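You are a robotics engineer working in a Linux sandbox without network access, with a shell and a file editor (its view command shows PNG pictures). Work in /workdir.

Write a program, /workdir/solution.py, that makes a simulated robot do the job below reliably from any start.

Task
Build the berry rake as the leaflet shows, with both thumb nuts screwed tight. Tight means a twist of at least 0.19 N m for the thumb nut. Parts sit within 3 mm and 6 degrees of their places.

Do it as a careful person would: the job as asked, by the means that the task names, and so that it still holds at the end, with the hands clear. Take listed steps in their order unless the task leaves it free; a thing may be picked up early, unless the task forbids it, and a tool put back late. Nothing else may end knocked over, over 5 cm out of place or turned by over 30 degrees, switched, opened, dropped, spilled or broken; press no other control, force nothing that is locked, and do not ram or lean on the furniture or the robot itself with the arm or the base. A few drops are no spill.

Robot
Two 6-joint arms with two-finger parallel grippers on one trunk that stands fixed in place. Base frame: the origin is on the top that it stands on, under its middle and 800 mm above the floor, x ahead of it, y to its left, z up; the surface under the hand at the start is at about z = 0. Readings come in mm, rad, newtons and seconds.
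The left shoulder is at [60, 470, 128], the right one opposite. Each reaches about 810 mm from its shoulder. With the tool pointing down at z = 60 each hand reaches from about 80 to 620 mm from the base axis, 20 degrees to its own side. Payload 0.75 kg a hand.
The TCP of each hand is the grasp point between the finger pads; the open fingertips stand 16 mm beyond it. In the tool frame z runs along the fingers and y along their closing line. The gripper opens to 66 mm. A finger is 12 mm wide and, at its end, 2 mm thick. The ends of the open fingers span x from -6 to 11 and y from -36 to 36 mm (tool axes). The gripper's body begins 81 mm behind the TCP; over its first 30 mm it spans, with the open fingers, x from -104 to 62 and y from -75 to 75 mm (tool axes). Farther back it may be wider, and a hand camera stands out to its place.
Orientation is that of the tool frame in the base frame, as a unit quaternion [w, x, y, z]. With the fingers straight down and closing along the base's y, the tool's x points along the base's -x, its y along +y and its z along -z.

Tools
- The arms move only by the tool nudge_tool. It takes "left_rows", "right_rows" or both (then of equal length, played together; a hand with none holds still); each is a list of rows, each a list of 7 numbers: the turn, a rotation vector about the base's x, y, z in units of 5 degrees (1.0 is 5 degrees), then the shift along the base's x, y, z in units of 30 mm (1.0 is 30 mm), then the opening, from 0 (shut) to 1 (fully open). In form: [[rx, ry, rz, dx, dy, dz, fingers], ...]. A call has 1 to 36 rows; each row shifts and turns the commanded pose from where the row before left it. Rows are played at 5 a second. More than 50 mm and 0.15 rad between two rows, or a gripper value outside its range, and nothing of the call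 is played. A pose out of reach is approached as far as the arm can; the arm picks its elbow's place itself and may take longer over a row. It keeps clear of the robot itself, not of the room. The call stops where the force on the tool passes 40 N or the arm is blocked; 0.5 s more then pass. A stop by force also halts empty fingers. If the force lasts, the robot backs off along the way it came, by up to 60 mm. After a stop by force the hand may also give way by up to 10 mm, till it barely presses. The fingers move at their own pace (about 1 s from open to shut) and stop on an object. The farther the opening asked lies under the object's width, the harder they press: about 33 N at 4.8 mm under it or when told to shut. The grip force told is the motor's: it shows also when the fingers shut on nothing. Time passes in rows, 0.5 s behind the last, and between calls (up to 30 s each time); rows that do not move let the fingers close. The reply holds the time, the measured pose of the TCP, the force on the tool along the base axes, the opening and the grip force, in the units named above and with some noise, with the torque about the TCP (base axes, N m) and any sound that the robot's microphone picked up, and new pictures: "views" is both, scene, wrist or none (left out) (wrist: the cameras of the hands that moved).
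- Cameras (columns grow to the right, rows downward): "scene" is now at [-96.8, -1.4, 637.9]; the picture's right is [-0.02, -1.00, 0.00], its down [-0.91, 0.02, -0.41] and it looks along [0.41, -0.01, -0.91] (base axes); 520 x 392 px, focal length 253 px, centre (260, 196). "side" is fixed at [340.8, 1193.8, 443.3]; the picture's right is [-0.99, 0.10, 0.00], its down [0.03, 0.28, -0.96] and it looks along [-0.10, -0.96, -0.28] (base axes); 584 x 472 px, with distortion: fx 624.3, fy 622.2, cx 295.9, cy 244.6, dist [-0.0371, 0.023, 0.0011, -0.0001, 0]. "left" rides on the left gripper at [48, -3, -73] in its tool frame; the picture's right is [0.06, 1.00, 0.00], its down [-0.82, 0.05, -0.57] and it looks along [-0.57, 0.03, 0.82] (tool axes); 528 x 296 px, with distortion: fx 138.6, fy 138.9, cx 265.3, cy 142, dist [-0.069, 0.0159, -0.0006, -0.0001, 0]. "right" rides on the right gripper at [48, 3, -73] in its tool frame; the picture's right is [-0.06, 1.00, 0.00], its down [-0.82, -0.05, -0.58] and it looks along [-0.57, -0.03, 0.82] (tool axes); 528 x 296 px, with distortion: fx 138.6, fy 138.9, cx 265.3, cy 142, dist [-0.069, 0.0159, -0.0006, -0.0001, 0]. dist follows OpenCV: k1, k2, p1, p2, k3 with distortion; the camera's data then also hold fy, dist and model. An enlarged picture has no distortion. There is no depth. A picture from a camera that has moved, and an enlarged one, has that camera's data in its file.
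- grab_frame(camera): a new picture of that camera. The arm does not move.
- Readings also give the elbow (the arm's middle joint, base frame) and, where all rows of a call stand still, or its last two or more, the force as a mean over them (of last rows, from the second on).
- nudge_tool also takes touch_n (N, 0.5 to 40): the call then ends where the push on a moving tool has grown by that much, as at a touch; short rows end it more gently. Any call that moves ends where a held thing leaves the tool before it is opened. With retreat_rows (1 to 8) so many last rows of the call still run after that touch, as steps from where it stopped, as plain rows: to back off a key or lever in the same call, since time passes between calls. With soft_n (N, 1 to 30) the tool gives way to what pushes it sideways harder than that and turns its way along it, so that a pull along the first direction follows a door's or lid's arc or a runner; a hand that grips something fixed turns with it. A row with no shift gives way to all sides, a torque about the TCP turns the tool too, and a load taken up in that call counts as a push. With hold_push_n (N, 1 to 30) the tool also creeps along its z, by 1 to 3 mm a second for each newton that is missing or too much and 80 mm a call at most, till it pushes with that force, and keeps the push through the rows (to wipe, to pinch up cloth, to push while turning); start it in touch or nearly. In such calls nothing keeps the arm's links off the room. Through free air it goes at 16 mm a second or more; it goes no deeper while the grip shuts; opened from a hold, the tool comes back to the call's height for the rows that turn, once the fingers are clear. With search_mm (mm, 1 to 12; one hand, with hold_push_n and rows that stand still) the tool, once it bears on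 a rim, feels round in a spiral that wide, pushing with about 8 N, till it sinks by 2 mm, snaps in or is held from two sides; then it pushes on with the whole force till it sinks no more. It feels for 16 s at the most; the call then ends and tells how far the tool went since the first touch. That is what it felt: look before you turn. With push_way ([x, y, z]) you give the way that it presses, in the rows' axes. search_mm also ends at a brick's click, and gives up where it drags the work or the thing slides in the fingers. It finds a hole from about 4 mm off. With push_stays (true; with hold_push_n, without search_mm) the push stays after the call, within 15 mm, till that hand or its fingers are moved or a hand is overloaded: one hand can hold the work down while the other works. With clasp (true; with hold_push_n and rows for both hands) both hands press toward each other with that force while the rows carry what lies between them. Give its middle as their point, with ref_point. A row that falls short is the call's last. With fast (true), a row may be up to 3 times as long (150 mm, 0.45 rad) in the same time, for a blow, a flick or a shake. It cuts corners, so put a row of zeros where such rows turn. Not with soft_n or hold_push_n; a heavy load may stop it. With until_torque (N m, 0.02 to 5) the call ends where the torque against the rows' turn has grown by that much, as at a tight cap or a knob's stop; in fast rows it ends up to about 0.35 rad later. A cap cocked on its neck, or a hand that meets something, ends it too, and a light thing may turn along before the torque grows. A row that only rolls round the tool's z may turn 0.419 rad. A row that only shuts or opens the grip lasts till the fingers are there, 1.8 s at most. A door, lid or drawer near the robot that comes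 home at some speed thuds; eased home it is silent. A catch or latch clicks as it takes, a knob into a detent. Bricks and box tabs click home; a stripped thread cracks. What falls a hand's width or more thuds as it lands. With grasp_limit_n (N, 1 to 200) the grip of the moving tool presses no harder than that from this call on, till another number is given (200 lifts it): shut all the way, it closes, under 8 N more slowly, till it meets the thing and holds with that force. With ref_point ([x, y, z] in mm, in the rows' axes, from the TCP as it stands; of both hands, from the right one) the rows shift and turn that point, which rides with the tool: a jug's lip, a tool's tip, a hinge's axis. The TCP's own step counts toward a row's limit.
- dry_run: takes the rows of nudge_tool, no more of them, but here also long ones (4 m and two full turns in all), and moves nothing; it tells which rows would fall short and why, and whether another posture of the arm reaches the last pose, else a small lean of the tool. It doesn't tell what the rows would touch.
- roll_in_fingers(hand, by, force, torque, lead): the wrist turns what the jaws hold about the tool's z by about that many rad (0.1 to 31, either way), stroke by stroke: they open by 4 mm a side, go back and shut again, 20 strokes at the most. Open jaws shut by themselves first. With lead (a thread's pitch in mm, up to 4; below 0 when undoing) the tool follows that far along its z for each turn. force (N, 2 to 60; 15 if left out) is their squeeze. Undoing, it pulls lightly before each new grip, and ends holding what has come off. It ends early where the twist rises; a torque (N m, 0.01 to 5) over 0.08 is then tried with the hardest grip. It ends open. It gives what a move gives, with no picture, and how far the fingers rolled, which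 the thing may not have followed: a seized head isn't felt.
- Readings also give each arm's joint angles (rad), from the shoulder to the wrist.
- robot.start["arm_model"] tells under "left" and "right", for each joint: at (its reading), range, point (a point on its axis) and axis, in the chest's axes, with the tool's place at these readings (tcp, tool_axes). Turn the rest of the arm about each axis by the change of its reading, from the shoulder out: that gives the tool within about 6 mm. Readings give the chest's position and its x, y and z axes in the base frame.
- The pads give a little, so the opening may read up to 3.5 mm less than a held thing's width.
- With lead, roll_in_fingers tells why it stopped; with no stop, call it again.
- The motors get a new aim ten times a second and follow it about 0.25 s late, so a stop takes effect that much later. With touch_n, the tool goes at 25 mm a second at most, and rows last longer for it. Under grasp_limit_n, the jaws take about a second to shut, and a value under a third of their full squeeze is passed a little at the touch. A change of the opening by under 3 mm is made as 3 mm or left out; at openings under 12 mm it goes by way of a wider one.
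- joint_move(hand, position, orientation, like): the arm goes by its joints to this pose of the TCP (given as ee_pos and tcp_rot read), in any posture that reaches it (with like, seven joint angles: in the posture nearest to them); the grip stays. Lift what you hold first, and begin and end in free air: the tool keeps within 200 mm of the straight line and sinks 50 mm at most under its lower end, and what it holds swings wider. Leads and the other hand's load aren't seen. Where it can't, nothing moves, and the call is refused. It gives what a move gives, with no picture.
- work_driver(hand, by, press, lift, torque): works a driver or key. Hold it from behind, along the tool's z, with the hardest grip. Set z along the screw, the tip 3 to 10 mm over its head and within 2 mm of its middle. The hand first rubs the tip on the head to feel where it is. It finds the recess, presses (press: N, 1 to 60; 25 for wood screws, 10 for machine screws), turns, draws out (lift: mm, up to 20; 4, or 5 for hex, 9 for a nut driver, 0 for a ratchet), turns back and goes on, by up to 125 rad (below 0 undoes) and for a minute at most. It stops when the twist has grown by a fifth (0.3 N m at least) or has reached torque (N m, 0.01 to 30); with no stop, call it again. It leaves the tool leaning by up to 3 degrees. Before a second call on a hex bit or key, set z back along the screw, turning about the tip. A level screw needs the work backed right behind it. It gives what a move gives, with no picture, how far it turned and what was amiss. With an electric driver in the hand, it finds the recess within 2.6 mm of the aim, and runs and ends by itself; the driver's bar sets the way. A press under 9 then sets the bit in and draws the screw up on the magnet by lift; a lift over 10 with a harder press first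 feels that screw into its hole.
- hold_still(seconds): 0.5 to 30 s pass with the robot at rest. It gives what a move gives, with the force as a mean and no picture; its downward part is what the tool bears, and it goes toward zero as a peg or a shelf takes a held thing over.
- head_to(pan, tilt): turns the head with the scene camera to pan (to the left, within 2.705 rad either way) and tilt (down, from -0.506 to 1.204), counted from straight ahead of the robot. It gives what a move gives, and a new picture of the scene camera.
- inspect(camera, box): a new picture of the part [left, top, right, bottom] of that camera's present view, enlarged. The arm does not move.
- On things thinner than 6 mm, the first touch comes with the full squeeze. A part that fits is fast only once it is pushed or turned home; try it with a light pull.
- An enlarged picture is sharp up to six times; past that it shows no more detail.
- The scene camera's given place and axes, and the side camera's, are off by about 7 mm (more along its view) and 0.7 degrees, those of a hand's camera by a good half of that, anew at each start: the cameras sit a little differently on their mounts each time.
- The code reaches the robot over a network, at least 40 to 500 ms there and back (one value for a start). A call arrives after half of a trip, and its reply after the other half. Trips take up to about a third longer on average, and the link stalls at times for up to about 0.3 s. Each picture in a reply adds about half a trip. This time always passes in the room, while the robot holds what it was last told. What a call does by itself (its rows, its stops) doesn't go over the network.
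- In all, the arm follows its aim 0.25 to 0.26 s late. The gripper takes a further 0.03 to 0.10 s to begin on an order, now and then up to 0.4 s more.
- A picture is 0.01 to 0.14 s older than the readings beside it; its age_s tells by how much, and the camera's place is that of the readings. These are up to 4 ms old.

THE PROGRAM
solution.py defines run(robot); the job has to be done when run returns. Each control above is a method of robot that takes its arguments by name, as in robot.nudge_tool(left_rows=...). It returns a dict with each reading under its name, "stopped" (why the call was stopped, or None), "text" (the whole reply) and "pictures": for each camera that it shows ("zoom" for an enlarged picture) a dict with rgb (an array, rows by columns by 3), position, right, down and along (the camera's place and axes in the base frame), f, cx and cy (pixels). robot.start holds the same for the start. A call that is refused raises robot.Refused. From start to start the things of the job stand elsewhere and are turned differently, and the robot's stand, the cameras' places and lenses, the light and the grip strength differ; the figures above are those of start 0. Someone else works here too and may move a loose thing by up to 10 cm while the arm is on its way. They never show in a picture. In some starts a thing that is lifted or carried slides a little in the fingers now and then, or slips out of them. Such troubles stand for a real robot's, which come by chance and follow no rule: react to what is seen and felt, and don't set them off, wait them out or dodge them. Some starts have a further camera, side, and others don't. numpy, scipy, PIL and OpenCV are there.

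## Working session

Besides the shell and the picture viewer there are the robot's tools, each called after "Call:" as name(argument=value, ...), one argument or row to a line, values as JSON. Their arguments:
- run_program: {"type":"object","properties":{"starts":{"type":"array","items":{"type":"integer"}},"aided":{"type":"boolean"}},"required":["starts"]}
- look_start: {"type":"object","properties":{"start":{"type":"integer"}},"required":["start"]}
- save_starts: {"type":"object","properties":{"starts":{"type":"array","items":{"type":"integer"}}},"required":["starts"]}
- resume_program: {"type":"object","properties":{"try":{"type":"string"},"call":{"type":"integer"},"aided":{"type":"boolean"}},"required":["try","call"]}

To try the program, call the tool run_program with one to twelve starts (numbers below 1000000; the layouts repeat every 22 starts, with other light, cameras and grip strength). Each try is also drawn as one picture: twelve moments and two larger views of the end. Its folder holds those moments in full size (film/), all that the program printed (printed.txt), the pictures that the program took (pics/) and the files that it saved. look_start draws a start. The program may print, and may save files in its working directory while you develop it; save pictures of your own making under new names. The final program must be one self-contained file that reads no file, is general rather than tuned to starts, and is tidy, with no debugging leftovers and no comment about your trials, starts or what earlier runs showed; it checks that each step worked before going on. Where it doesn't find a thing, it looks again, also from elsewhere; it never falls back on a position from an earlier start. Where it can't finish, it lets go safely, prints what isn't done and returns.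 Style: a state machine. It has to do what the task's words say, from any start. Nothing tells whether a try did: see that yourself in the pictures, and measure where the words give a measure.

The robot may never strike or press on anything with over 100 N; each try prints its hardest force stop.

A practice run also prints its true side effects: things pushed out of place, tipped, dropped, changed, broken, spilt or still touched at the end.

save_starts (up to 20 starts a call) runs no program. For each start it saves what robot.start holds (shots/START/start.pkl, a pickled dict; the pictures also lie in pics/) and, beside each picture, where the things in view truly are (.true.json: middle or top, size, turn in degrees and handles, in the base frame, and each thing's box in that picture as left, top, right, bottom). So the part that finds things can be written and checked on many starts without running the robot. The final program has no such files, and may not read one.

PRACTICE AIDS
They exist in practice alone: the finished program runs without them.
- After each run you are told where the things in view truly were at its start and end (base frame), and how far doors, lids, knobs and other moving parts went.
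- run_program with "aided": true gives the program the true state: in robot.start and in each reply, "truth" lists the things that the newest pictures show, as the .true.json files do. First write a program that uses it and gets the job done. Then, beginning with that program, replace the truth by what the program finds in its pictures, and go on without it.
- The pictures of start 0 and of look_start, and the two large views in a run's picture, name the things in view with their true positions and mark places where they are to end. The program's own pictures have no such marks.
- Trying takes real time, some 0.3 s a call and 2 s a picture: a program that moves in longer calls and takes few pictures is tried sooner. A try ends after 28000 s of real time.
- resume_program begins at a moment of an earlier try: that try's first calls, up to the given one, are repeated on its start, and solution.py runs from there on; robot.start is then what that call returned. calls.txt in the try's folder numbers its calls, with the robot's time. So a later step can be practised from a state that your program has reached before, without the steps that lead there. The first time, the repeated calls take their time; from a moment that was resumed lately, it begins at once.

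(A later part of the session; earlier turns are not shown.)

```bash
cd /workdir; cat src/70_hand.py src/80_job.py
```

```text
# ---------------------------------------------------------------- what a hand does

class Hand:
    """The skills of one arm."""
    # Views of the board for calibration, in the board's frame: x, y, z, yaw, lean.
    LOOKS = {'right': ((0, -20, 150, 0, 0), (32, -40, 150, 90, 0), (40, -230, 130, 90, 0), (0, -130, 140, 180, 0),
                       (-50, -40, 140, 0, 25), (30, -30, 140, -70, 0), (-40, 150, 120, 40, 20)),
             'left': ((0, 240, 140, 0, 0), (40, 150, 140, -90, 0), (30, 330, 120, -90, 0), (-20, 60, 150, -50, 20),
                      (20, 220, 130, 70, 0), (0, 40, 150, 0, 0))}

    def __init__(self, arm, world):
        self.arm, self.world, self.pinch, self.pressed = arm, world, None, 0.0
        self.rest = grasp(200, 470 * arm.side, 290, 0)

    # ---- going about

    def travel(self, goal):
        for leg in route(self.world, self.arm, goal):
            if np.abs(leg[-1] - self.arm.q).max() > 0.012:
                self.arm.drive(leg)
                self.check_hold()

    def above(self, T, height, least=0.0):
        """T raised by that height, or as much of it as the arm reaches."""
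        for up in np.linspace(height, least, 6):
            if self.arm.solve(shifted(T, z=up)) is not None:
                return shifted(T, z=up)
        raise Setback('out of reach')

    def park(self):
        arm = self.arm
        if np.linalg.norm(arm.tool[:3, 3] - self.rest[:3, 3]) < 40:
            return
        if self.world.board is not None:
            return self.travel(self.rest)
        arm.move(within_reach(arm, shifted(arm.tool, z=self.rest[2, 3] - arm.tool[2, 3])), 30)
        arm.move(self.rest, 35)

    def calibrate(self):
        """Learns the arm's and its camera's errors from several views of the board."""
        arm, world = self.arm, self.world
        loose = [world.parts[name].shape for name in ('comb', 'first nut')]
        group = [(shape, T) for shape, T in world.standing() if shape not in loose]
        fingers_seen, good = arm.sight_fingers(), 0
        for look in self.LOOKS[arm.name]:
            goal = within_reach(arm, world.board @ grasp(*look))
            if goal is None or world.clearance(arm.cloud(goal)) < 25:
                continue
            self.travel(goal)
            arm.send([], rest=1)
            fingers_seen = fingers_seen or arm.sight_fingers()
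            view, pivot = arm.view(), arm.tool[:3, 3]
            fit = Fitter([view], group, np.eye(4), arm.doubt(), arm.finger_masks(), pivot).search(100 if good < 2 else 20)
            if fit.good(0.42, 120):
                arm.learn(arm.q, inv(fit.T) @ view.place, pivot, fit.evidence)
                good += 1
        if good < 3 or not fingers_seen:
            raise Setback('the %s arm could not be calibrated' % arm.name)

    # ---- looking

    def view_of(self, shape, T, margin=12.0):
        grown = shape.corners + margin * np.sign(shape.corners - shape.middle)
        return self.arm.view(self.ahead(apply(T, grown)))

    def ahead(self, points):
        """The points, those behind the camera drawn forward."""
        camera = self.arm.tool @ self.arm.mount()
        local = apply(inv(camera), points)
        local[:, 2] = np.maximum(local[:, 2], 30)
        return apply(camera, local)

    def sight_part(self, part, sigma):
        """Refits a part that should lie about where it was last seen; False if it doesn't show there."""
        view = self.view_of(part.shape, part.T, 10 + 1.5 * sigma[3])
        hiding = self.arm.finger_masks() + self.world.standing(part)
        fit = Fitter([view], part.shape, part.T, sigma, hiding, part.middle()).search()
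        seen = borne_out(view, part, fit, self.arm.finger_masks())
        if seen:
            part.T = fit.T
        return seen

    def sight_held(self, doubt=1.0, more=()):
        """Measures how the part lies in the fingers."""
        arm, part = self.arm, self.arm.held
        views = [self.view_of(part.shape, arm.tool @ arm.in_hand, 6), *more]
        sigma = np.r_[np.radians([0.5, 3.0, 1.0]), 2.0, 0.5, 2.0] * doubt
        if part.shape in (GATE, HANDLE, NUT):
            sigma[0] *= 4
        pivot = apply(arm.tool, (TIP_X, 0, TIP_Z - 4))
        hiding = arm.finger_masks() + [(shape, self.world.body @ seat) for shape, seat in self.world.rake(part)]
        fit = Fitter(views, part.shape, arm.tool @ arm.in_hand, sigma, hiding, pivot, arm.tool).search(40)
        if not borne_out(views[0], part, fit, self.arm.finger_masks()):
            raise Setback('the %s does not show in the fingers' % part.name)
        arm.in_hand = inv(arm.tool) @ fit.T

    def sight_rake(self, more=(), without=None):
        """Measures where the rake stands: roughly by all of it, then finely by its body."""
        arm, world = self.arm, self.world
        views = [self.view_of(BODY, world.body, 5), *more]
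        hiding = arm.finger_masks() + ([(arm.held.shape, arm.tool @ arm.in_hand)] if arm.held else [])
        if without is not None:
            hiding.append((without.shape, without.T))
        pivot, rake = apply(world.body, (0, 0, 40)), world.rake(without)
        fit = Fitter(views, rake, world.body, spread(0.6, 1.5, 3, 1.5), hiding, pivot).search(30)
        if not fit.good(0.36, 60):
            raise Setback('the rake does not show where it stood')
        hiding += [(shape, fit.T @ seat) for shape, seat in rake[1:]]
        world.move_body(Fitter(views, BODY, fit.T, spread(0.3, 0.4, 0.6, 0.6), hiding, pivot).refine(fit.T).T)

    # ---- holding

    def check_hold(self):
        if self.arm.held is not None and self.arm.opening < self.pinch.width - 5:
            raise Setback('the %s has left the fingers' % self.arm.held.name)

    def sink(self, depth, firmness=3.5, step=3.0):
        """Lowers the tool by that depth, or till it is borne; returns how far it went."""
        arm = self.arm
        start, short = arm.tool, 0.0
        while True:
            gone = start[2, 3] - arm.tool[2, 3]
            if gone > depth - 0.6 or short > firmness:
                return gone
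            down = min(step, depth - gone + 0.3)
            arm.move(shifted(start, z=-gone - down))
            went = start[2, 3] - arm.tool[2, 3] - gone
            short = max(0.0, short + down - went) if went < 0.6 * down else 0.0
            self.pressed = short

    def ease(self):
        """Takes back the push that the last sinking built up."""
        if self.pressed > 1:
            self.arm.send([self.arm.aim, shifted(self.arm.aim, z=self.pressed)])
        self.pressed = 0.0

    def approach(self, plan):
        """Goes over the part and looks; returns whether the planned pinch still serves."""
        arm, part, pinch = self.arm, plan.part, plan.pinch
        part.T, arm.order = plan.start, min(pinch.width + 14, arm.FULL_OPENING)
        self.travel(self.above(part.T @ pinch.tool, 45, 25))
        if not self.sight_part(part, spread(4, 4, 6, 7)):
            raise Setback('the %s is not where it was' % part.name)
        if effort(self.world, arm, part, part.T, pinch, 22) is None:
            return False
        arm.settle(shifted(part.T @ pinch.tool, z=22), (2, 2, 3))
        self.sight_part(part, spread(1.5, 1.5, 1.5, 1.5))
        return True

    def pick(self, plan):
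        arm, part, pinch = self.arm, plan.part, plan.pinch
        tool = part.T @ pinch.tool
        if self.world.clearance(arm.cloud(tool), part) < 5:
            arm.grip(pinch.width + 8)
        arm.settle(shifted(tool, z=13), (1, 1, 2))
        arm.settle(tool, (1, 1, 0.8), tries=8)
        if np.abs(twist_between(arm.tool, tool, apply(tool, (TIP_X, 0, TIP_Z)))[3:]).max() > 2.5:
            raise Setback('the fingers did not get round the %s' % part.name)
        arm.grip(0)
        if abs(arm.opening - pinch.width + 1.5) > 3.5:
            raise Setback('the fingers shut to %.1f mm on the %s' % (arm.opening, part.name))
        in_hand = inv(arm.tool) @ part.T
        in_hand[1, 3] -= apply(in_hand, apply(pinch.tool, (TIP_X, 0, TIP_Z - 4)))[1]
        arm.held, arm.in_hand, self.pinch = part, in_hand, pinch
        part.T, part.seat = None, None
        arm.move(self.above(arm.tool, 28, 20), 5.0)
        self.check_hold()
        self.sight_held(1.5)

    def let_go(self):
        """Opens the fingers a little and draws them up and away."""
        arm, part = self.arm, self.arm.held
        part.T, arm.held = arm.tool @ arm.in_hand, None
        arm.grip(self.pinch.width + 8)
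        arm.move(self.above(arm.tool, 30, 15), 6.0)

    def set_down(self, plan):
        """Sets the held part down at a station on the board."""
        arm, part = self.arm, self.arm.held
        self.travel(self.above(plan.goal @ inv(arm.in_hand), 20, 12))
        self.sight_held()
        arm.settle(shifted(plan.goal, z=6) @ inv(arm.in_hand), (3, 3, 1.5), tries=4)
        self.sink(apply(arm.tool @ arm.in_hand, part.shape.cloud)[:, 2].min() - BOARD_TOP + 1.5, 2.5, 3.0)
        self.ease()
        self.let_go()

    # ---- fitting

    def holding_at(self, place):
        """The tool's pose that has the held part at this pose in the body's frame."""
        return self.world.body @ place @ inv(self.arm.in_hand)

    def held_points(self, points):
        """Where points of the held part are, in the body's frame."""
        return apply(inv(self.world.body) @ self.arm.tool @ self.arm.in_hand, points)

    def heights_over(self, seat):
        return self.held_points(self.arm.held.kind.marks)[:, 2] - seat[2, 3]

    def sight_both(self):
        close = [self.arm.view()]
        self.sight_held(more=close)
        self.sight_rake(close)

    def line_up(self, place, within, marks=None):
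        marks = self.arm.held.kind.marks if marks is None else marks
        return self.arm.settle(self.holding_at(place), within, apply(self.arm.in_hand, marks), 16)

    def hover(self, place):
        self.travel(self.above(self.holding_at(place), 14, 6))
        self.sight_both()
        self.line_up(shifted(place, z=4), (1.5, 1.5, 1.5))

    def fit_on(self, seat):
        """Lowers the held part over its pegs or studs, or into its notches."""
        kind = self.arm.held.kind
        self.hover(shifted(seat, z=kind.entry))
        for dx, dy in ((0, 0), (0, 0), (1, 0), (-1, 0), (0, 1), (0, -1), (0, 0)):
            self.sight_both()
            self.line_up(shifted(seat, dx, dy, kind.entry + 2), (kind.play, kind.play, 1.0))
            self.sink(self.heights_over(seat).mean() + 0.5)
            self.ease()
            self.check_hold()
            if self.heights_over(seat).mean() < 2.0:
                return
            self.line_up(shifted(seat, z=kind.entry + 4), (1.5, 1.5, 1.5))
        raise Setback('the %s does not go on' % self.arm.held.name)

    def slot_in(self, seat):
        """Dips the tongue's front corner into the slot, slides it to the slot's end and lets the rest down."""
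        arm, front = self.arm, SIDE_TONGUE[0]

        def dipped(pitch, back, depth, aside=0.0):
            return seat @ pose(front[0] + back, aside, SLOT_DEPTH - depth) @ pose(ry=-pitch) @ pose(-front[0])

        self.hover(dipped(5, 4, 0))
        for aside in (0, 0, 0.6, -0.6, 0, 1.1, -1.1, 0, 0.6, -0.6):
            self.sight_both()
            self.line_up(dipped(5, 4, -1.5, aside), (1.5, 0.35, 0.9), [front, (15, 0, 0)])
            self.sink(self.heights_over(seat)[0] - SLOT_DEPTH + 4.5)
            self.ease()
            self.check_hold()
            if self.heights_over(seat)[0] < SLOT_DEPTH - 2.5:
                for pitch, back, depth in ((5, 1.5, 4.5), (5, -1, 4.5), (3.5, -1.5, 4.5), (2, -2, 4.5), (0, -2, 5)):
                    arm.move(self.holding_at(dipped(pitch, back, depth, aside)))
                self.sink(self.heights_over(seat).mean() + 0.3)
                self.ease()
                self.sight_held()
                if self.heights_over(seat).max() < 3.5:
                    return
            arm.move(shifted(arm.tool, z=SLOT_DEPTH + 4 - self.heights_over(seat).min()), 4.0)
        raise Setback('the %s does not go in' % arm.held.name)

    def check_seated(self, part, seat):
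        """Looks at a part just fitted; returns how far it is off its seat in mm and degrees."""
        part.T = self.world.body @ seat
        view = self.view_of(part.shape, part.T)
        self.sight_rake([view], part)
        hiding = self.arm.finger_masks() + self.world.standing(part)
        fit = Fitter([view], part.shape, self.world.body @ seat, spread(2, 1.5, 1.5, 3), hiding, part.middle()).search()
        if not borne_out(view, part, fit, self.arm.finger_masks()):
            raise Setback('the %s does not show in its seat' % part.name)
        part.T = fit.T
        off = twist_between(self.world.body @ seat, fit.T, part.middle())
        return np.linalg.norm(off[3:]), np.degrees(np.linalg.norm(off[:3]))


# ---------------------------------------------------------------- the job

Step = namedtuple('Step', 'name parts seat')
SIDES, NUTS = ('near side', 'far side'), ('first nut', 'second nut')
STEPS = (Step('comb', ('comb',), COMB_SEAT),
         Step('right side', SIDES, SIDE_SEATS['right']), Step('left side', SIDES, SIDE_SEATS['left']),
         Step('gate', ('gate',), GATE_SEAT), Step('top board', ('top',), TOP_SEAT), Step('handle', ('handle',), HANDLE_SEAT),
         Step('right nut', NUTS, NUT_SEATS['right']), Step('left nut', NUTS, NUT_SEATS['left']))


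class State(Enum):
    SURVEY = auto()
    CALIBRATE = auto()
    CHOOSE = auto()
    LOCATE = auto()
    PLAN = auto()
    PICK = auto()
    SET_DOWN = auto()
    FIT = auto()
    SCREW = auto()
    VERIFY = auto()
    RECOVER = auto()
    FINISH = auto()
    END = auto()


class Job:
    """The state machine; each state is the method of its name and returns the next state."""
    PATIENCE = 4

    def __init__(self, robot):
        self.link, self.world = Link(robot), World()
        self.head = Head(self.link, self.world)
        self.hands = {name: Hand(Arm(self.link, name), self.world) for name in ('right', 'left')}
        self.number = self.transfer = None
        self.setbacks = 0

    def run(self, state=State.SURVEY):
        while state is not State.END:
            try:
                state = getattr(self, state.name.lower())()
            except (Setback, self.link.robot.Refused) as trouble:
                print('%s: %s' % (state.name.lower(), trouble))
                self.setbacks += 1
                state = State.RECOVER if self.setbacks <= self.PATIENCE else State.END

    @property
    def step(self):
        return STEPS[self.number]

    @property
    def hand(self):
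        return self.hands[self.transfer.arm.name]

    def fitted(self, step):
        """The part that sits at this step's seat, if any."""
        for name in step.parts:
            part = self.world.parts[name]
            if part.seat is not None and np.allclose(part.seat[:3, 3], step.seat[:3, 3], atol=1):
                return part
        return None

    def candidates(self):
        """The parts that may serve for the present step."""
        taken = [self.fitted(step) for step in STEPS[:self.number]]
        return [self.world.parts[name] for name in self.step.parts if self.world.parts[name] not in taken]

    def park(self):
        for hand in self.hands.values():
            hand.park()

    def survey(self):
        self.park()
        self.head.find_board()
        for name in ('comb',) + NUTS:
            self.world.parts[name].T = self.head.search(self.world.parts[name])
        return State.CALIBRATE

    def calibrate(self):
        for hand in reversed(self.hands.values()):
            hand.calibrate()
            hand.park()
        return State.CHOOSE

    def choose(self):
        self.number = next((n for n, step in enumerate(STEPS) if self.fitted(step) is None), None)
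        return State.FINISH if self.number is None else State.LOCATE

    def locate(self):
        """Makes sure of where the parts for this step lie, and of the loose ones that could be in their way."""
        self.park()
        wanted = self.candidates()
        loose = [self.world.parts[name] for name in NUTS if self.number < 3]
        missing = []
        for part in wanted + loose:
            if part.seat is None:
                seen = None if part.T is None else self.head.confirm(part, part.T, spread(2, 2, 2, 2))
                if seen is None:
                    part.T = None
                    missing.append(part)
        for part in missing:
            part.T = self.head.search(part)
        if all(part.T is None for part in wanted):
            raise Setback('no %s is to be seen' % self.step.name)
        return State.PLAN

    def plan(self):
        world = self.world
        planner = Planner(world, [hand.arm for hand in self.hands.values()])
        wanted = [part for part in self.candidates() if part.T is not None]
        blocking = [part for part in world.parts.values() if part.T is not None and part.seat is None
                    and part not in wanted and part.shape is NUT and world.in_the_way(part, part.T)]
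        self.transfer = blocking and planner.aside(blocking[0]) or planner.step(wanted, self.step.seat)
        if self.transfer is None:
            raise Setback('no grip serves for the %s' % self.step.name)
        return State.PICK

    def pick(self):
        for hand in self.hands.values():
            if hand is not self.hand:
                hand.park()
        if not self.hand.approach(self.transfer):
            return State.PLAN
        self.hand.pick(self.transfer)
        return State.SET_DOWN if self.transfer.seat is None else State.FIT

    def set_down(self):
        self.hand.set_down(self.transfer)
        return State.CHOOSE

    def fit(self):
        if self.transfer.part.shape is NUT:
            return State.SCREW
        (self.hand.slot_in if self.transfer.part.shape is SIDE else self.hand.fit_on)(self.transfer.seat)
        self.hand.let_go()
        return State.VERIFY

    def screw(self):
        return State.END

    def verify(self):
        part, seat = self.transfer.part, self.transfer.seat
        distance, turn = self.hand.check_seated(part, seat)
        print('the %s sits %.1f mm and %.1f degrees off its place' % (part.name, distance, turn))
        if distance > 2.5 or turn > 4:
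            raise Setback('the %s is not home' % part.name)
        part.seat = seat
        return State.CHOOSE

    def recover(self):
        return State.END

    def finish(self):
        self.park()
        return State.END


def run(robot):
    Job(robot).run()
```

```bash
cd /workdir; cat src/20_vision.py src/50_head.py
```

```text
# ---------------------------------------------------------------- pictures and model fitting

class View:
    """A picture with its camera; place is the camera's pose in the frame that one works in."""
    BINS = 8

    def __init__(self, picture, place=None):
        self.rgb = np.ascontiguousarray(picture['rgb'][:, :, :3]).astype(np.float32)
        self.height, self.width = self.rgb.shape[:2]
        self.focal = np.array([picture['f'], picture.get('fy', picture['f'])], float)
        self.centre = np.array([picture['cx'], picture['cy']], float) - 0.5
        self.dist = picture.get('dist')
        self.place = camera_pose(picture) if place is None else place
        self._oriented = None

    @property
    def eye(self):
        return self.place[:3, 3]

    def project(self, P):
        Q = (np.asarray(P, float) - self.eye) @ self.place[:3, :3]
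        xy = Q[..., :2] / np.maximum(Q[..., 2:], 1e-3)
        if self.dist is not None:
            r2 = np.minimum((xy ** 2).sum(axis=-1, keepdims=True), 6.0)
            xy = xy * (1 + self.dist[0] * r2 + self.dist[1] * r2 ** 2)
        return xy * self.focal + self.centre

    def ray(self, uv):
        xy = (np.asarray(uv, float) - self.centre) / self.focal
        return np.concatenate([xy, np.ones_like(xy[..., :1])], axis=-1) @ self.place[:3, :3].T

    def on_level(self, uv, z):
        ray = self.ray(uv)
        return self.eye + ray * (z - self.eye[2]) / ray[..., 2:]

    def inside(self, uv, border=3):
        return ((uv >= border) & (uv <= np.array([self.width, self.height]) - 1 - border)).all(axis=-1)

    def sample(self, uv):
        flat = uv.reshape(len(uv), -1, 2).astype(np.float32)
        colours = cv2.remap(self.rgb, flat, None, cv2.INTER_LINEAR, borderMode=cv2.BORDER_REPLICATE)
        return colours.reshape(uv.shape[:-1] + (3,))

    def scale(self, point):
        """Pixels to the millimetre at a point."""
        return self.focal[0] / np.linalg.norm(point - self.eye)

    def silhouette(self, shape, T, grow=0):
        mask = np.zeros((self.height, self.width), np.uint8)
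        for solid in shape.rough:
            P = apply(T, solid.points)
            if ((P - self.eye) @ self.place[:3, 2]).min() > 5:
                cv2.fillConvexPoly(mask, cv2.convexHull(self.project(P).round().astype(np.int32)), 1)
        return cv2.dilate(mask, np.ones((2 * grow + 1,) * 2)) > 0

    def gradients(self):
        """For each pixel: how clear an edge it lies on, and the direction of that edge's normal."""
        log = np.log(cv2.GaussianBlur(self.rgb, (0, 0), 0.9) + 14)
        gx, gy = (_tinted(cv2.Sobel(log, cv2.CV_32F, a, 1 - a) / 4) for a in (1, 0))
        xx, xy, yy = ((a * b).sum(axis=2) for a, b in ((gx, gx), (gx, gy), (gy, gy)))
        power = np.hypot(xx - yy, 2 * xy)
        return power / (power + 0.10 ** 2), 0.5 * np.arctan2(2 * xy, xx - yy)

    def likeness(self, material, strictness=1.0):
        """Which pixels look like this material; steel is told by the tines' close, parallel edges."""
        if material == 'steel':
            strength, angle = self.gradients()
            window = 36 * self.scale(self.on_level(self.centre, 0))
            grain = [cv2.GaussianBlur(strength * wave(2 * angle), (0, 0), window / 3) for wave in (np.cos, np.sin)]
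            patch = cv2.getStructuringElement(cv2.MORPH_ELLIPSE, (int(window) | 1,) * 2)
            return cv2.morphologyEx(np.uint8(np.hypot(*grain) > 0.3), cv2.MORPH_OPEN, patch) > 0
        r, g, b = np.moveaxis(np.log(cv2.GaussianBlur(self.rgb, (0, 0), 0.8) + 10), 2, 0)
        return {'red': r - np.maximum(g, b) - np.abs(g - b) > 0.5 * strictness,
                'blue': b - np.maximum(r, g) > 0.35 * strictness,
                'wood': (g - b > 0.24 * strictness) & (g - b < 0.6 / strictness) & (np.abs(r - g - 0.14) < 0.19 / strictness),
                'brass': (g - b > 0.55 * strictness) & (np.abs(r - g - 0.27) < 0.33 / strictness)}[material]

    def oriented(self):
        """Half-size maps of edge strength, one for each direction of the edge's normal."""
        if self._oriented is None:
            strength, angle = self.gradients()
            maps = []
            for k in range(self.BINS):
                layer = (strength * np.cos(angle - k * np.pi / self.BINS) ** 8).astype(np.float32)
                layer = cv2.GaussianBlur(cv2.dilate(layer, np.ones((3, 3))), (0, 0), 1.2)[::2, ::2]
                maps.append(layer - 0.6 * cv2.blur(layer, (15, 15)))
            self._oriented = np.array(maps)
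        return self._oriented


def camera_pose(picture):
    axes = np.array([picture['right'], picture['down'], picture['along']], float).T
    return frame(Rotation.from_matrix(axes).as_matrix(), picture['position'])


def _tinted(change):
    """A change of colour with the change of hue stressed, as shadows change mostly brightness."""
    grey = change.mean(axis=-1, keepdims=True)
    return 0.577 * grey + 1.3 * (change - grey)


def spread(tilt, yaw, lateral, height):
    """Standard deviations of a pose in degrees and mm, as a twist."""
    return np.r_[np.radians([tilt, tilt, yaw]), lateral, lateral, height]


class Outline:
    """The edge samples of a group of shapes that one view shows."""

    def __init__(self, view, group, T, occluders, limit):
        everything = [(shape, T @ place) for shape, place in group] + list(occluders)
        points, tangents, lengths = [], [], []
        for shape, place in group:
            rows, here = shape.rows, T @ place
            sight = unit(apply(inv(here), view.eye) - rows[:, :3])
            f1, f2 = (sight * rows[:, 6:9]).sum(axis=1), (sight * rows[:, 9:12]).sum(axis=1)
            rows = rows[np.where(rows[:, 13] > 0, f1 * f2 < 0, np.maximum(f1, f2) > 0.03)]
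            P = apply(here, rows[:, :3])
            keep = view.inside(view.project(P)) & ((P - view.eye) @ view.place[:3, 2] > 15)
            points.append(P[keep])
            tangents.append(rows[keep, 3:6] @ here[:3, :3].T)
            lengths.append(rows[keep, 12])
        P, D, length = np.vstack(points), np.vstack(tangents), np.concatenate(lengths)
        pixels = np.linalg.norm(view.project(P + D * 0.1) - view.project(P), axis=1) * 10 * length
        chance = np.minimum(pixels / 4, 1)
        chance *= min(1.0, 1.5 * limit / max(chance.sum(), 1))
        keep = (np.arange(len(P)) * 0.6180339887) % 1 < chance
        P, D = P[keep], D[keep]
        for shape, place in everything:
            back = inv(place)
            keep = ~shape.hides(apply(back, P), apply(back, view.eye))
            P, D = P[keep], D[keep]
        self.view, self.P, self.D = view, apply(inv(T), P), D @ T[:3, :3]

    def at(self, T):
        """The samples' places, pixels and picture normals with the group at T."""
        P = apply(T, self.P)
        uv = self.view.project(P)
        along = unit(self.view.project(P + self.D @ T[:3, :3].T * 0.1) - uv)
        return P, uv, np.c_[-along[:, 1], along[:, 0]]

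    def slopes(self, P, normal, pivot):
        """How far each sample moves along its normal for a twist about pivot."""
        uv = self.view.project(P)
        g = np.stack([((self.view.project(P + 0.05 * e) - uv) * normal).sum(axis=1) / 0.05 for e in np.eye(3)], axis=1)
        return np.c_[np.cross(P - pivot, g), g]

    def edges(self, uv, normal, reach):
        """Offsets and strengths of the picture's edges along each normal."""
        steps = np.arange(-reach - 3, reach + 4)
        along = np.c_[normal[:, 1], -normal[:, 0]]
        grid = (uv[:, None, None] + steps[None, :, None, None] * normal[:, None, None]
                + np.array([-2.0, -1, 0, 1, 2])[None, None, :, None] * along[:, None, None])
        profile = self.view.sample(grid).mean(axis=2)
        change = profile[:, 3:-1] - profile[:, 1:-3]
        level = (profile[:, 4:] + profile[:, :-4]) / 2 + 14
        size = np.linalg.norm(change, axis=2)
        before, here, after = size[:, :-2], size[:, 1:-1], size[:, 2:]
        power = (_tinted(change / level)[:, 1:-1] ** 2).sum(axis=2)
        strength = power / (power + 0.09 ** 2) * (0.6 + 0.4 * power / (power + 0.4 ** 2))
        strength *= (here >= before) & (here > after)
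        offset = np.clip(0.5 * (before - after) / np.minimum(before - 2 * here + after, -1e-6), -0.5, 0.5)
        return steps[3:-3] + offset, strength


class Fit:
    """A fitted pose, the share of its edges that the pictures bear out, and how sure it is."""

    def __init__(self, T, match=0.0, count=0, evidence=None, merit=-np.inf):
        self.T, self.match, self.count, self.evidence, self.merit = T, match, count, evidence, merit

    def good(self, match=0.4, count=40):
        return self.match >= match and self.count >= count


class Fitter:
    """Fits a rigid group of shapes to views, given a guess and its spread or covariance about a pivot."""

    def __init__(self, views, group, guess, sigma, occluders=(), pivot=None, axes=None):
        self.views, self.guess, self.occluders = views, guess, occluders
        self.group = [(group, np.eye(4))] if isinstance(group, Shape) else group
        self.pivot = guess[:3, 3] if pivot is None else np.asarray(pivot, float)
        self.root = np.diag(sigma) if np.ndim(sigma) == 1 else np.linalg.cholesky(sigma)
        if axes is not None:
            self.root = np.kron(np.eye(2), axes[:3, :3]) @ self.root
        self.stiffness = np.linalg.inv(self.root @ self.root.T)

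    def outlines(self, T, limit):
        found = [Outline(view, self.group, T, self.occluders, limit) for view in self.views]
        return [o for o in found if len(o.P) > 3]

    def refine(self, T, widths=(1.6, 1.1, 0.8, 0.7), limit=700):
        """Pulls the outline onto the nearest edges, with ever less tolerance."""
        result, outlines = Fit(T), []
        for stage, width in enumerate(widths):
            if stage % 3 == 0:
                outlines = self.outlines(T, limit)
            if not outlines:
                return Fit(T)
            J, offsets, strengths = [], [], []
            for outline in outlines:
                P, uv, normal = outline.at(T)
                offset, strength = outline.edges(uv, normal, int(2.5 * width + 1.5))
                J.append(outline.slopes(P, normal, self.pivot))
                offsets.append(offset)
                strengths.append(strength * outline.view.inside(uv)[:, None])
            J, offsets, strengths = np.vstack(J), np.vstack(offsets), np.vstack(strengths)
            strayed, step = twist_between(self.guess, T, self.pivot), np.zeros(6)
            for _ in range(5):
                pull = strengths * np.exp(-0.5 * ((offsets - (J @ step)[:, None]) / width) ** 2)
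                share = pull / (pull.sum(axis=1, keepdims=True) + 0.25)
                gain = 0.15 / width ** 2
                H = gain * (J.T * share.sum(axis=1)) @ J + self.stiffness
                step = np.linalg.solve(H, gain * J.T @ (share * offsets).sum(axis=1) - self.stiffness @ strayed)
            T = twisted(T, step, self.pivot)
            strayed += step
            match = float(pull.max(axis=1).mean())
            merit = match - 0.004 * strayed @ self.stiffness @ strayed
            result = Fit(T, match, len(J), H - self.stiffness, merit)
        return result

    def guesses(self, tries, keep):
        """The most promising poses with their scores: draws from the spread, each slid over the first view."""
        outline = Outline(self.views[0], self.group, self.guess, self.occluders, 220)
        if len(outline.P) < 10:
            return []
        view, maps = outline.view, outline.view.oriented()
        P, uv, _ = outline.at(self.guess)
        slide = np.array([outline.slopes(P, np.tile(e, (len(P), 1)), self.pivot).mean(axis=0) for e in np.eye(2)]) @ self.root
        solve = np.linalg.pinv(slide)
        reach = int(np.clip(1.5 * np.linalg.norm(slide, axis=1).max(), 3, 60))
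        padded = np.pad(maps, ((0, 0), (reach, reach), (reach, reach)))
        moves = 2.0 * np.stack(np.meshgrid(*[np.arange(-reach, reach + 1)] * 2), axis=-1)
        cost = 0.004 * ((moves @ solve.T) ** 2).sum(axis=-1)
        draws = np.random.default_rng(0).normal(size=(tries, 6)) * 1.2
        draws[0] = 0
        found = []
        for draw in draws - draws @ (solve @ slide).T:
            T = twisted(self.guess, self.root @ draw, self.pivot)
            _, uv, normal = outline.at(T)
            ok = view.inside(uv, 1)
            bins = np.round(np.arctan2(normal[ok, 1], normal[ok, 0]) * View.BINS / np.pi).astype(int) % View.BINS
            score = np.zeros(cost.shape, np.float32)
            for k, (u, v) in zip(bins, np.round(uv[ok] / 2).astype(int)):
                score += padded[k, v:v + 2 * reach + 1, u:u + 2 * reach + 1]
            score = score / len(uv) - cost - 0.002 * draw @ draw
            best = np.unravel_index(score.argmax(), score.shape)
            found.append((score[best], T, uv.mean(axis=0) + moves[best]))
        poses = []
        for score, T, aim in sorted(found, key=lambda f: -f[0])[:keep]:
            for _ in range(2):
                T = twisted(T, self.root @ solve @ (aim - outline.at(T)[1].mean(axis=0)), self.pivot)
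            poses.append((score, T))
        return poses

    def rough(self, T):
        return self.refine(T, (5.0, 3.5, 2.4, 1.6, 1.1), 300)

    def search(self, tries=60, keep=6):
        """The best fit anywhere within the spread."""
        starts = [self.guess] + [T for _, T in self.guesses(tries, keep)]
        return self.refine(max(map(self.rough, starts), key=lambda f: f.merit).T)


# ---------------------------------------------------------------- finding things

def resting(shape, turn, middle, level):
    """The shape turned so, with its middle over a point and its lowest corner on the level."""
    x, y, _ = middle - apply(turn, shape.middle)
    return shifted(turn, x, y, level - apply(turn, shape.cloud)[:, 2].min())


def patches(view, part, world):
    """The middles of the picture's patches that could be this part, the likeliest first."""
    mask = view.likeness(part.kind.material)
    for shape, T in world.standing(part):
        if shape is not BOARD:
            mask &= ~view.silhouette(shape, T, 2)
    mask = cv2.morphologyEx(np.uint8(mask), cv2.MORPH_CLOSE, np.ones((5, 5)))
    _, _, stats, middles = cv2.connectedComponentsWithStats(mask)
    usual = {'steel': 5000, 'red': 5000, 'blue': 2500, 'wood': 8000, 'brass': 550}[part.kind.material]
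    found = []
    for area, uv in zip(stats[1:, cv2.CC_STAT_AREA], middles[1:]):
        point = view.on_level(uv, 18.0)
        oddness = abs(np.log(area / view.scale(point) ** 2 / usual))
        if oddness < 1.9 and world.in_workspace(point):
            found.append((oddness, point))
    return sorted(found, key=lambda f: f[0])


def borne_out(view, part, fit, fingers=()):
    """Whether the fitted outline follows the picture's edges and holds the part's colour."""
    if not fit.good(0.42, 20):
        return False
    inside = view.silhouette(part.shape, fit.T)
    for shape, T in fingers:
        inside &= ~view.silhouette(shape, T)
    return part.kind.material == 'steel' or not inside.any() or view.likeness(part.kind.material, 0.5)[inside].mean() > 0.15


def identify(view, part, point, world):
    """Fits a part that lies near the point in any of the ways that it can lie."""
    shape, others = part.shape, world.standing(part)[1:]
    uv, chances = view.project(point), []
    for rx, ry in part.kind.rests:
        for yaw in range(0, 360 if shape is not NUT or ry % 180 else 1, 20 if shape is not NUT else 30):
            turn = pose(rx=rx, ry=ry, rz=yaw)
            level = world.level(point)
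            middle = view.on_level(uv, apply(resting(shape, turn, point, level), shape.middle)[2])
            size = np.linalg.norm(shape.high - shape.low)
            fitter = Fitter([view], shape, resting(shape, turn, middle, level), spread(9, 9, size / 10, 5), others, middle)
            chances += [(score, T, fitter) for score, T in fitter.guesses(10, 1)]
    fits = [(fitter.rough(T), fitter) for _, T, fitter in sorted(chances, key=lambda c: -c[0])[:14]]
    fits = [(fit, fitter) for fit, fitter in fits if view.inside(view.project(apply(fit.T, shape.cloud))).mean() > 0.9]
    fits = [fitter.refine(fit.T) for fit, fitter in sorted(fits, key=lambda f: -f[0].merit)[:4]]
    return max(fits, key=lambda fit: fit.merit, default=Fit(None))


class Head:
    """The scene camera; once the board is found, its place is corrected against the board."""
    GAZES = ((0.0, 1.0), (-0.4, 1.0), (0.4, 1.0), (0.0, 0.75))

    def __init__(self, link, world):
        self.link, self.world = link, world
        self.correction, self.whole = np.eye(4), None

    def turn(self, pan, tilt):
        picture = self.link.call('head_to', pan=pan, tilt=tilt)['pictures']['scene']
        self.whole = View(picture, camera_pose(picture) @ self.correction)

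    def view(self, points):
        picture = self.link.enlarge('scene', self.whole, points)
        return View(picture, camera_pose(picture) @ self.correction)

    def board_views(self, board):
        """Two enlarged pictures that cover the board and the table in front of it."""
        return [self.view(apply(board, [(x, y, z) for x in (-230, 125) for y in ys for z in (0, 50)]))
                for ys in ((-20, 480), (-390, 100))]

    def guess_board(self):
        """Slides the colours of the parts in their holders over the picture."""
        along = np.linspace(-1, 1, 9)[:, None]
        spots = [('red', apply(home, along * (45, 0, 0) + (35, 0, 40))) for home in SIDE_HOMES]
        spots += [('red', apply(HANDLE_HOME, along * (40, 0, 0) + (0, 0, 50))), ('blue', apply(HANDLE_HOME, along * (0, 55, 0))),
                  ('blue', apply(GATE_HOME, along * (0, 45, 0))), ('wood', apply(TOP_HOME, along * (0, 60, 0) + (0, 0, 10))),
                  ('wood', apply(BODY_HOME, along * (0, 45, 0) + (0, 0, 10)))]
        maps = {m: cv2.GaussianBlur(np.float32(self.whole.likeness(m)), (0, 0), 2.0) for m in ('red', 'blue', 'wood')}
        places = np.stack(np.meshgrid(np.arange(150, 480, 6.0), np.arange(-450, 450, 6.0), [0.0]), axis=-1).reshape(-1, 3)
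        best = (-1, None)
        for yaw in range(-30, 31, 5):
            score = 0
            for material, points in spots:
                uv = self.whole.project(places[:, None] + apply(pose(rz=yaw), points))
                score = score + np.sqrt(cv2.remap(maps[material], np.float32(uv), None, cv2.INTER_LINEAR).mean(axis=1))
            best = max(best, (score.max(), pose(*places[score.argmax()], rz=yaw)), key=lambda b: b[0])
        return best[1]

    def find_board(self):
        for gaze in self.GAZES:
            self.turn(*gaze)
            guess = self.guess_board()
            self.world.lay_out(guess)
            group = [(shape, inv(guess) @ T) for shape, T in self.world.standing()]
            views = self.board_views(guess)
            fit = Fitter([self.whole], group, guess, spread(1, 3, 10, 8)).search(100)
            fit = Fitter(views, group, fit.T, spread(1, 1, 4, 10)).search(100)
            if fit.good(0.42, 300):
                levelled = twisted(fit.T, np.r_[np.cross(fit.T[:3, 2], (0, 0, 1)), 0, 0, 0], self.whole.eye)
                along = self.whole.place[:3, 2]
                board = pose(*(levelled[:3, 3] - along * levelled[2, 3] / along[2]), rz=yaw_of(levelled))
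                self.correction = inv(self.whole.place) @ board @ inv(fit.T) @ self.whole.place
                self.whole.place = self.whole.place @ self.correction
                self.world.lay_out(board)
                return
        raise Setback('the parts board is not to be seen')

    def confirm(self, part, T, sigma):
        """The part's pose, if it shows about at T."""
        view = self.view(apply(T, part.shape.middle + 1.3 * (part.shape.corners - part.shape.middle)))
        others = self.world.standing(part)
        fit = Fitter([view], part.shape, T, sigma, others, apply(T, part.shape.middle)).search(30, 3)
        return fit.T if borne_out(view, part, fit) else None

    def search(self, part):
        """The part's pose wherever it lies on or by the board, or None."""
        found = [patch for view in self.board_views(self.world.board) for patch in patches(view, part, self.world)]
        reach = 0.65 * np.linalg.norm(part.shape.high - part.shape.low)
        for _, point in sorted(found, key=lambda f: f[0])[:5]:
            view = self.view(point + reach * np.array([(1, 1, 0), (1, -1, 0), (-1, 1, 0), (-1, -1, 0)]))
            fit = identify(view, part, point, self.world)
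            if borne_out(view, part, fit):
                return fit.T
        return None
```

```bash
cd /workdir; cat src/60_plan.py dev/hooks.py dev/x1.py tools/lg.sh tools/mt.py; ls runs
```

```text
# ---------------------------------------------------------------- planning

Transfer = namedtuple('Transfer', 'cost part arm pinch start goal seat')


def within_reach(arm, T):
    """T, drawn toward the shoulder as far as the arm needs; None if that doesn't help."""
    inward = unit(arm.shoulder[:2] - T[:2, 3])
    for distance in (0, 10, 20, 35, 50, 75, 100, 140, 190):
        nearer = shifted(T, *(inward * distance))
        if arm.solve(nearer) is not None:
            return nearer
    return None


def route(world, arm, goal, room=18.0):
    """The lowest way up, across and down to the goal that keeps clear, as three lists of joint angles."""
    def clear(T):
        return world.clearance(arm.cloud(T), arm.held)

    needs = (min(clear(arm.tool) - 2, room), room, min(clear(goal) - 2, room))
    best = (-np.inf, None)
    for extra in (0, 15, 30, 50, 75, 105, 140, 180, 230):
        height = max(arm.tool[2, 3], goal[2, 3]) + extra
        up, over = (within_reach(arm, shifted(T, z=height - T[2, 3])) for T in (arm.tool, goal))
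        legs = [None] if up is None or over is None else [arm.line(None, up), arm.line(up, over, 30), arm.line(over, goal)]
        if all(leg is not None for leg in legs):
            spare = min(clear(arm.true_tool(q)) - need for leg, need in zip(legs, needs) for q in leg)
            best = max(best, (spare, legs), key=lambda b: b[0])
            if spare >= 0:
                break
    if best[0] < -room / 2:
        raise Setback('no clear way')
    return best[1]


def effort(world, arm, part, T, pinch, lift):
    """What it costs this arm to hold the part at T with this pinch and lift it; None where it can't."""
    tool = T @ pinch.tool
    if tool[2, 2] > -np.cos(np.radians(50)) or abs(tool[2, 1]) > 0.4:
        return None
    q = arm.solve(shifted(tool, z=lift), 1.0)
    if q is None or arm.solve(tool, 1.0) is None:
        return None
    fingers = gripper_cloud(min(pinch.width + 8, arm.FULL_OPENING))
    gap = min(world.clearance(apply(shifted(tool, z=up), fingers), part) for up in (0, 12, 30))
    stretch = np.linalg.norm(apply(tool, (0, 0, -200)) - arm.shoulder)
    strain = max(0, stretch - 550) / 20 + 0.3 * max(0, abs(q[5]) - 2) + 4 * abs(tool[2, 1])
    return None if gap < 1.5 else max(0, 6 - gap) + strain


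def alike(part, T):
    """The poses that can't be told from T; a tilted nut is turned so that its y lies about level."""
    if part.shape is NUT and 6 < tilt_of(T) < 174:
        across = unit(np.cross((0, 0, 1), T[:3, 2]))
        level = frame(np.c_[np.cross(across, T[:3, 2]), across, T[:3, 2]], T[:3, 3])
        return [level @ pose(rz=turn) for turn in (0, 15, -15, 30, -30)]
    return [T @ pose(rz=turn) for turn in part.kind.turns]


class Planner:
    """Chooses hand and pinch for the parts as they lie now."""
    DETOUR = 9.0

    def __init__(self, world, arms):
        self.world, self.arms, self.known = world, arms, {}

    def cheapest(self, arm, part, T, pinch, lift):
        """The least effort over the poses like T, with that pose; None if none serves."""
        key = (arm, part, T.tobytes(), id(pinch), lift)
            costs = [(effort(self.world, arm, part, like, pinch, lift), like) for like in alike(part, T)]
            self.known[key] = min((c for c in costs if c[0] is not None), key=lambda c: c[0], default=None)

    def transfer(self, part, start, goal, seat=None, limit=np.inf):
        """The best way for one hand to take the part from start to goal, or None; seat tells that the goal is in the rake."""
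        best = None
        for pinch in sorted(part.kind.pinches, key=lambda p: p.cost):
            if pinch.cost >= limit or (part.shape is NUT and seat is not None and pinch.cost > 0):
                break
            for arm in self.arms:
                taking = self.cheapest(arm, part, start, pinch, 25)
                giving = taking and self.cheapest(arm, part, goal, pinch, 20 if seat is None else part.kind.entry + 10)
                cost = giving and pinch.cost + taking[0] + giving[0]
                if giving and cost < limit:
                    in_rake = None if seat is None else inv(self.world.body) @ giving[1]
                    limit, best = cost, Transfer(cost, part, arm, pinch, taking[1], giving[1], in_rake)
        return best

    def stations(self, part, turns):
        """Free places where the part can be set down for another grip, as (pose, seat or None)."""
        world = self.world
        if part.shape is SIDE:
            places = [(world.body @ seat, seat) for seat in SIDE_SEATS.values()]
            sides = [p for p in world.parts.values() if p.shape is SIDE and p.T is not None]
            return [(T, seat) for T, seat in places if all(np.linalg.norm(p.T[:3, 3] - T[:3, 3]) > 20 for p in sides)]
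        spots = [apply(world.board, (x, y, 0)) for x in (-65, 0) for y in range(-280, 321, 40)]
        places = []
        for spot in sorted(spots, key=lambda spot: np.hypot(spot[0] - 200, spot[1] + 40)):
            for turn in turns:
                T = resting(part.shape, world.board @ turn, spot, BOARD_TOP)
                cloud = apply(T, part.shape.cloud)
                on_board = all(world.level(corner) for corner in apply(T, part.shape.corners))
                if on_board and not world.in_the_way(part, T) and world.clearance(cloud, part, floor=False) > 20:
                    places.append((T, None))
        return places[:8]

    def aside(self, part):
        """A transfer that sets the part down, upright if it can, out of the way."""
        for tilt in (0, 90) if part.shape is NUT else (0,):
            turns = [pose(ry=tilt, rz=yaw) for yaw in (0, 90, 180, 270)[:1 if part.shape is NUT and not tilt else 4]]
            best = None
            for station, in_rake in self.stations(part, turns):
                best = self.transfer(part, part.T, station, in_rake, np.inf if best is None else best.cost - 1) or best
            if best:
                return best
        return None

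    def step(self, parts, seat):
        """The next transfer toward fitting one of these parts at the seat: straight there, or by a station."""
        goal = self.world.body @ seat
        plans = [self.transfer(part, part.T, goal, seat) for part in parts]
        best = min(filter(None, plans), key=lambda plan: plan.cost, default=None)
        limit = np.inf if best is None else best.cost - self.DETOUR
        for part in parts:
            turns = [pose(rz=yaw) for yaw in ((0,) if part.shape is NUT else (0, 90, -90))]
            for station, in_rake in self.stations(part, turns) if limit > 0 else ():
                second = self.transfer(part, station, goal, seat, limit)
                first = second and self.transfer(part, part.T, station, in_rake, limit - second.cost)
                if first:
                    limit, best = first.cost + second.cost - 1, first
        for part in parts:
            best = best or self.aside(part)
        return best


# ======== DEV HOOKS
import pickle, sys, time, os
from PIL import Image
_LOG = open('log.txt', 'w'); _N = [0, 0]; _JOB = [None]; _TRUTH = {}
def log(*a):
    j = _JOB[0]
    print('[%d %.0f]' % (_N[0], j.link.readings['clock'] if j else 0), *a, file=_LOG, flush=True)
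np.set_printoptions(suppress=True, linewidth=200, precision=2)
def tw(t): return np.r_[np.degrees(t[:3]), t[3:]].round(2)
_print = print
def print(*a, **k):
    if 'file' in k: return _print(*a, **k)
    log('PRINT', *a)
    if not str(a[0]).startswith('the ') or LOUD: _print('[%d]' % _N[0], *a)
LOUD = False
_call = Link.call
def call(self, tool, **k):
    _N[0] += 1
    r = _call(self, tool, **k)
    t = r.get('truth')
    if t:
        for x in (t if isinstance(t, list) else t['things']): _TRUTH.setdefault(_N[0], []).append(x)
    if r.get('stopped'): log('STOPPED', tool, r['stopped'])
    if tool not in ('nudge_tool', 'inspect', 'head_to') or 'ound' in r['text']: log('TEXT', tool, {a: b for a, b in k.items() if 'rows' not in a}, ' / '.join(l for l in r['text'].split('\n') if not l.startswith(('left_', 'right_', 'chest', 'head', 'clock')))[:400])
    return r
Link.call = call
def _overlay(view, group, T, occ, name):
    im = (255 * (view.rgb / 255) ** 0.7).astype(np.uint8); s = 1.5
    im = cv2.resize(im, None, fx=s, fy=s, interpolation=cv2.INTER_CUBIC)
    o = Outline(view, group, T, occ, 900)
    for u, v in o.at(T)[1] if len(o.P) else ():
        cv2.circle(im, (int(((u + .5) * s - .5) * 16), int(((v + .5) * s - .5) * 16)), 12, (0, 255, 0), -1, cv2.LINE_AA, 4)
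    Image.fromarray(im).save(name, quality=88)
_search = Fitter.search
def search(self, *a, **k):
    f = _search(self, *a, **k); who = sys._getframe(1).f_code.co_name; _N[1] += 1
    name = 'f%03d_%s.jpg' % (_N[1], who)
    log('  fit', name, 'match %.2f n %d' % (f.match, f.count), tw(twist_between(self.guess, f.T, self.pivot)))
    _overlay(self.views[0], self.group, f.T, self.occluders, name)
    return f
Fitter.search = search
_identify = identify
def identify(view, part, point, world):
    f = _identify(view, part, point, world); _N[1] += 1; name = 'f%03d_identify.jpg' % _N[1]
    if f.T is not None:
        log('  identify', name, part.name, 'match %.2f n %d' % (f.match, f.count), apply(f.T, part.shape.middle), 'yaw %.0f tilt %.0f' % (yaw_of(f.T), tilt_of(f.T)))
        _overlay(view, [(part.shape, np.eye(4))], f.T, [], name)
    return f
_settle = Arm.settle
def settle(self, goal, within, points=((TIP_X, 0, TIP_Z),), *a, **k):
    n = _N[0]; r = _settle(self, goal, within, points, *a, **k)
    if not r or _N[0] - n > 3 or min(within) < 0.8: log('  settle', r, _N[0] - n, (apply(self.tool, points) - apply(goal, points)).round(1).tolist())
    return r
_drive = Arm.drive; _DR = open('drives.pkl', 'wb')
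def drive(self, path, chosen=None, *a, **k):
    q0, aim0, s0 = self.q, self.aim, self.slack; r = _drive(self, path, chosen, *a, **k)
    pickle.dump(dict(arm=self.name, n=_N[0], who=sys._getframe(2).f_code.co_name, q0=q0, q1=self.q, want=path[-1], rows=len(path), chosen=chosen, s0=s0, aim0=aim0, aim1=self.aim, play=self._play(), F=self.force), _DR); _DR.flush()
    return r
Arm.drive = drive
Arm.settle = settle
_move = Arm.move
def move(self, goal, *a, **k):
    before = self.tool; r = _move(self, goal, *a, **k)
    if sys._getframe(1).f_code.co_name in ('sink', 'slot_in'):
        log('    ', sys._getframe(1).f_code.co_name, '%.1f>%.1f' % (before[2, 3] - goal[2, 3], before[2, 3] - self.tool[2, 3]), tw(twist_between(goal, self.tool))[3:5].round(1), 'F', self.force.round(0))
    return r
Arm.move = move
_grip = Arm.grip
def grip(self, o, **k):
    r = _grip(self, o, **k); log('  grip %.1f -> %.1f force %.0f' % (o, r, self.link.readings[self.name + '_gripper_force'])); return r
Arm.grip = grip
def _dump(job, name):
    w = job.world
    d = dict(n=_N[0], state=name, number=job.number, board=w.board, body=w.body, corr=job.head.correction, whole=job.head.whole,
             parts={k: (p.T, p.seat, p.tight) for k, p in w.parts.items()}, start={k: v for k, v in job.link.robot.start.items() if k != 'truth'}, hands={})
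    d['whole'] = None if d['whole'] is None else dict(vars(d['whole']))
    d['start']['pictures'] = {k: v for k, v in d['start']['pictures'].items() if k in ('left', 'right')}
    for k, h in job.hands.items():
        a = h.arm
        d['hands'][k] = dict(error=a.error, covariance=a.covariance, slack=a.slack, order=a.order, aim=a.aim, in_hand=a.in_hand, held=a.held and a.held.name, pinch=h.pinch and tuple(h.pinch))
    t = job.transfer
    d['transfer'] = t and (t.cost, t.part.name, t.arm.name, tuple(t.pinch), t.start, t.goal, t.seat)
    pickle.dump(d, open('state_%d.pkl' % _N[0], 'wb'))
def restore(robot, path):
    d = pickle.load(open(path, 'rb')); now = robot.start
    class R:
        start = d['start']; Refused = robot.Refused
        def __getattr__(s, n): return getattr(robot, n)
    job = Job(R()); _JOB[0] = job; w = job.world; _N[0] = d['n']
    job.link.readings = now if 'left_ee_pos' in now else job.link.call('hold_still', seconds=0.5)
    job.number, w.board, w.body, job.head.correction = d['number'], d['board'], d['body'], d['corr']
    job.head.whole = View.__new__(View); vars(job.head.whole).update(d['whole'])
    for k, v in d['parts'].items(): w.parts[k].T, w.parts[k].seat, w.parts[k].tight = v
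    for k, v in d['hands'].items():
        h = job.hands[k]; a = h.arm
        a.error, a.covariance, a.slack, a.order, a.aim, a.in_hand = (v[x] for x in ('error', 'covariance', 'slack', 'order', 'aim', 'in_hand'))
        a.held = v['held'] and w.parts[v['held']]; h.pinch = v['pinch'] and Pinch(*v['pinch']); a.read()
    t = d['transfer']
    job.transfer = t and Transfer(t[0], w.parts[t[1]], job.hands[t[2]].arm, Pinch(*t[3]), *t[4:])
    return job, State[d['state'].upper()]
for _s in State:
    if _s is not State.END:
        def _wrap(name, f):
            def g(self):
                _JOB[0] = self
                t = self.transfer
                log('==', name.upper(), '' if name not in ('pick',) else '%s %s cost %.1f lean %.0f yaw %.0f ->' % (t.part.name, t.arm.name, t.cost, np.degrees(np.arccos(-t.pinch.tool[2, 2])), yaw_of(t.start @ t.pinch.tool @ pose(ry=180))) + str(t.goal[:3, 3]))
                if name in ('locate', 'pick', 'fit', 'screw', 'recover', 'set_down', 'verify', 'finish'): _dump(self, name)
                return f(self)
            return g
        setattr(Job, _s.name.lower(), _wrap(_s.name.lower(), getattr(Job, _s.name.lower())))
def run(robot):
    job, st = restore(robot, '/workdir/runs/010_start16/state_216.pkl')
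    job.run(st)
#!/bin/bash
# lg.sh run [from-pattern] : compact log
sed -n "/${2:-.}/,\$p" /workdir/runs/$1*/log.txt | grep -v "confirm\|CHOOSE\|LOCATE\|== PLAN" | sed 's/match /m/; s/\.jpg//; s/  */ /g; s/\[ /[/g; s/^\[\([0-9]*\) [0-9]*\]/\1/; s/ fit f/ f/; s/sight_//' | cut -c1-${W:-130}
import sys,glob
from PIL import Image, ImageDraw
# mt.py run cols scale numbers...
run,cols,s=sys.argv[1],int(sys.argv[2]),float(sys.argv[3])
d=glob.glob(f'/workdir/runs/{run}*')[0]
fs=[glob.glob(f'{d}/f{int(n):03d}_*')[0] if n.isdigit() else glob.glob(f'{d}/{n}')[0] for n in sys.argv[4:]]
ims=[Image.open(f).convert('RGB') for f in fs]; ims=[i.resize((int(i.width*s),int(i.height*s)),Image.LANCZOS) for i in ims]
w=max(i.width for i in ims);h=max(i.height for i in ims)
W=Image.new('RGB',(w*cols,h*((len(ims)+cols-1)//cols)))
for k,(i,f) in enumerate(zip(ims,fs)):
    ImageDraw.Draw(i).text((3,3),f.split('/')[-1][:-4],fill=(255,0,255)); W.paste(i,(w*(k%cols),h*(k//cols)))
W.save('/tmp/o.png')
002_start0
003_start0
004_start0
005_start1
006_start2
006_start4
007_start12
007_start5
007_start6
007_start9
008_start16
009_start16
010_start16
011_start16
012_start16
```

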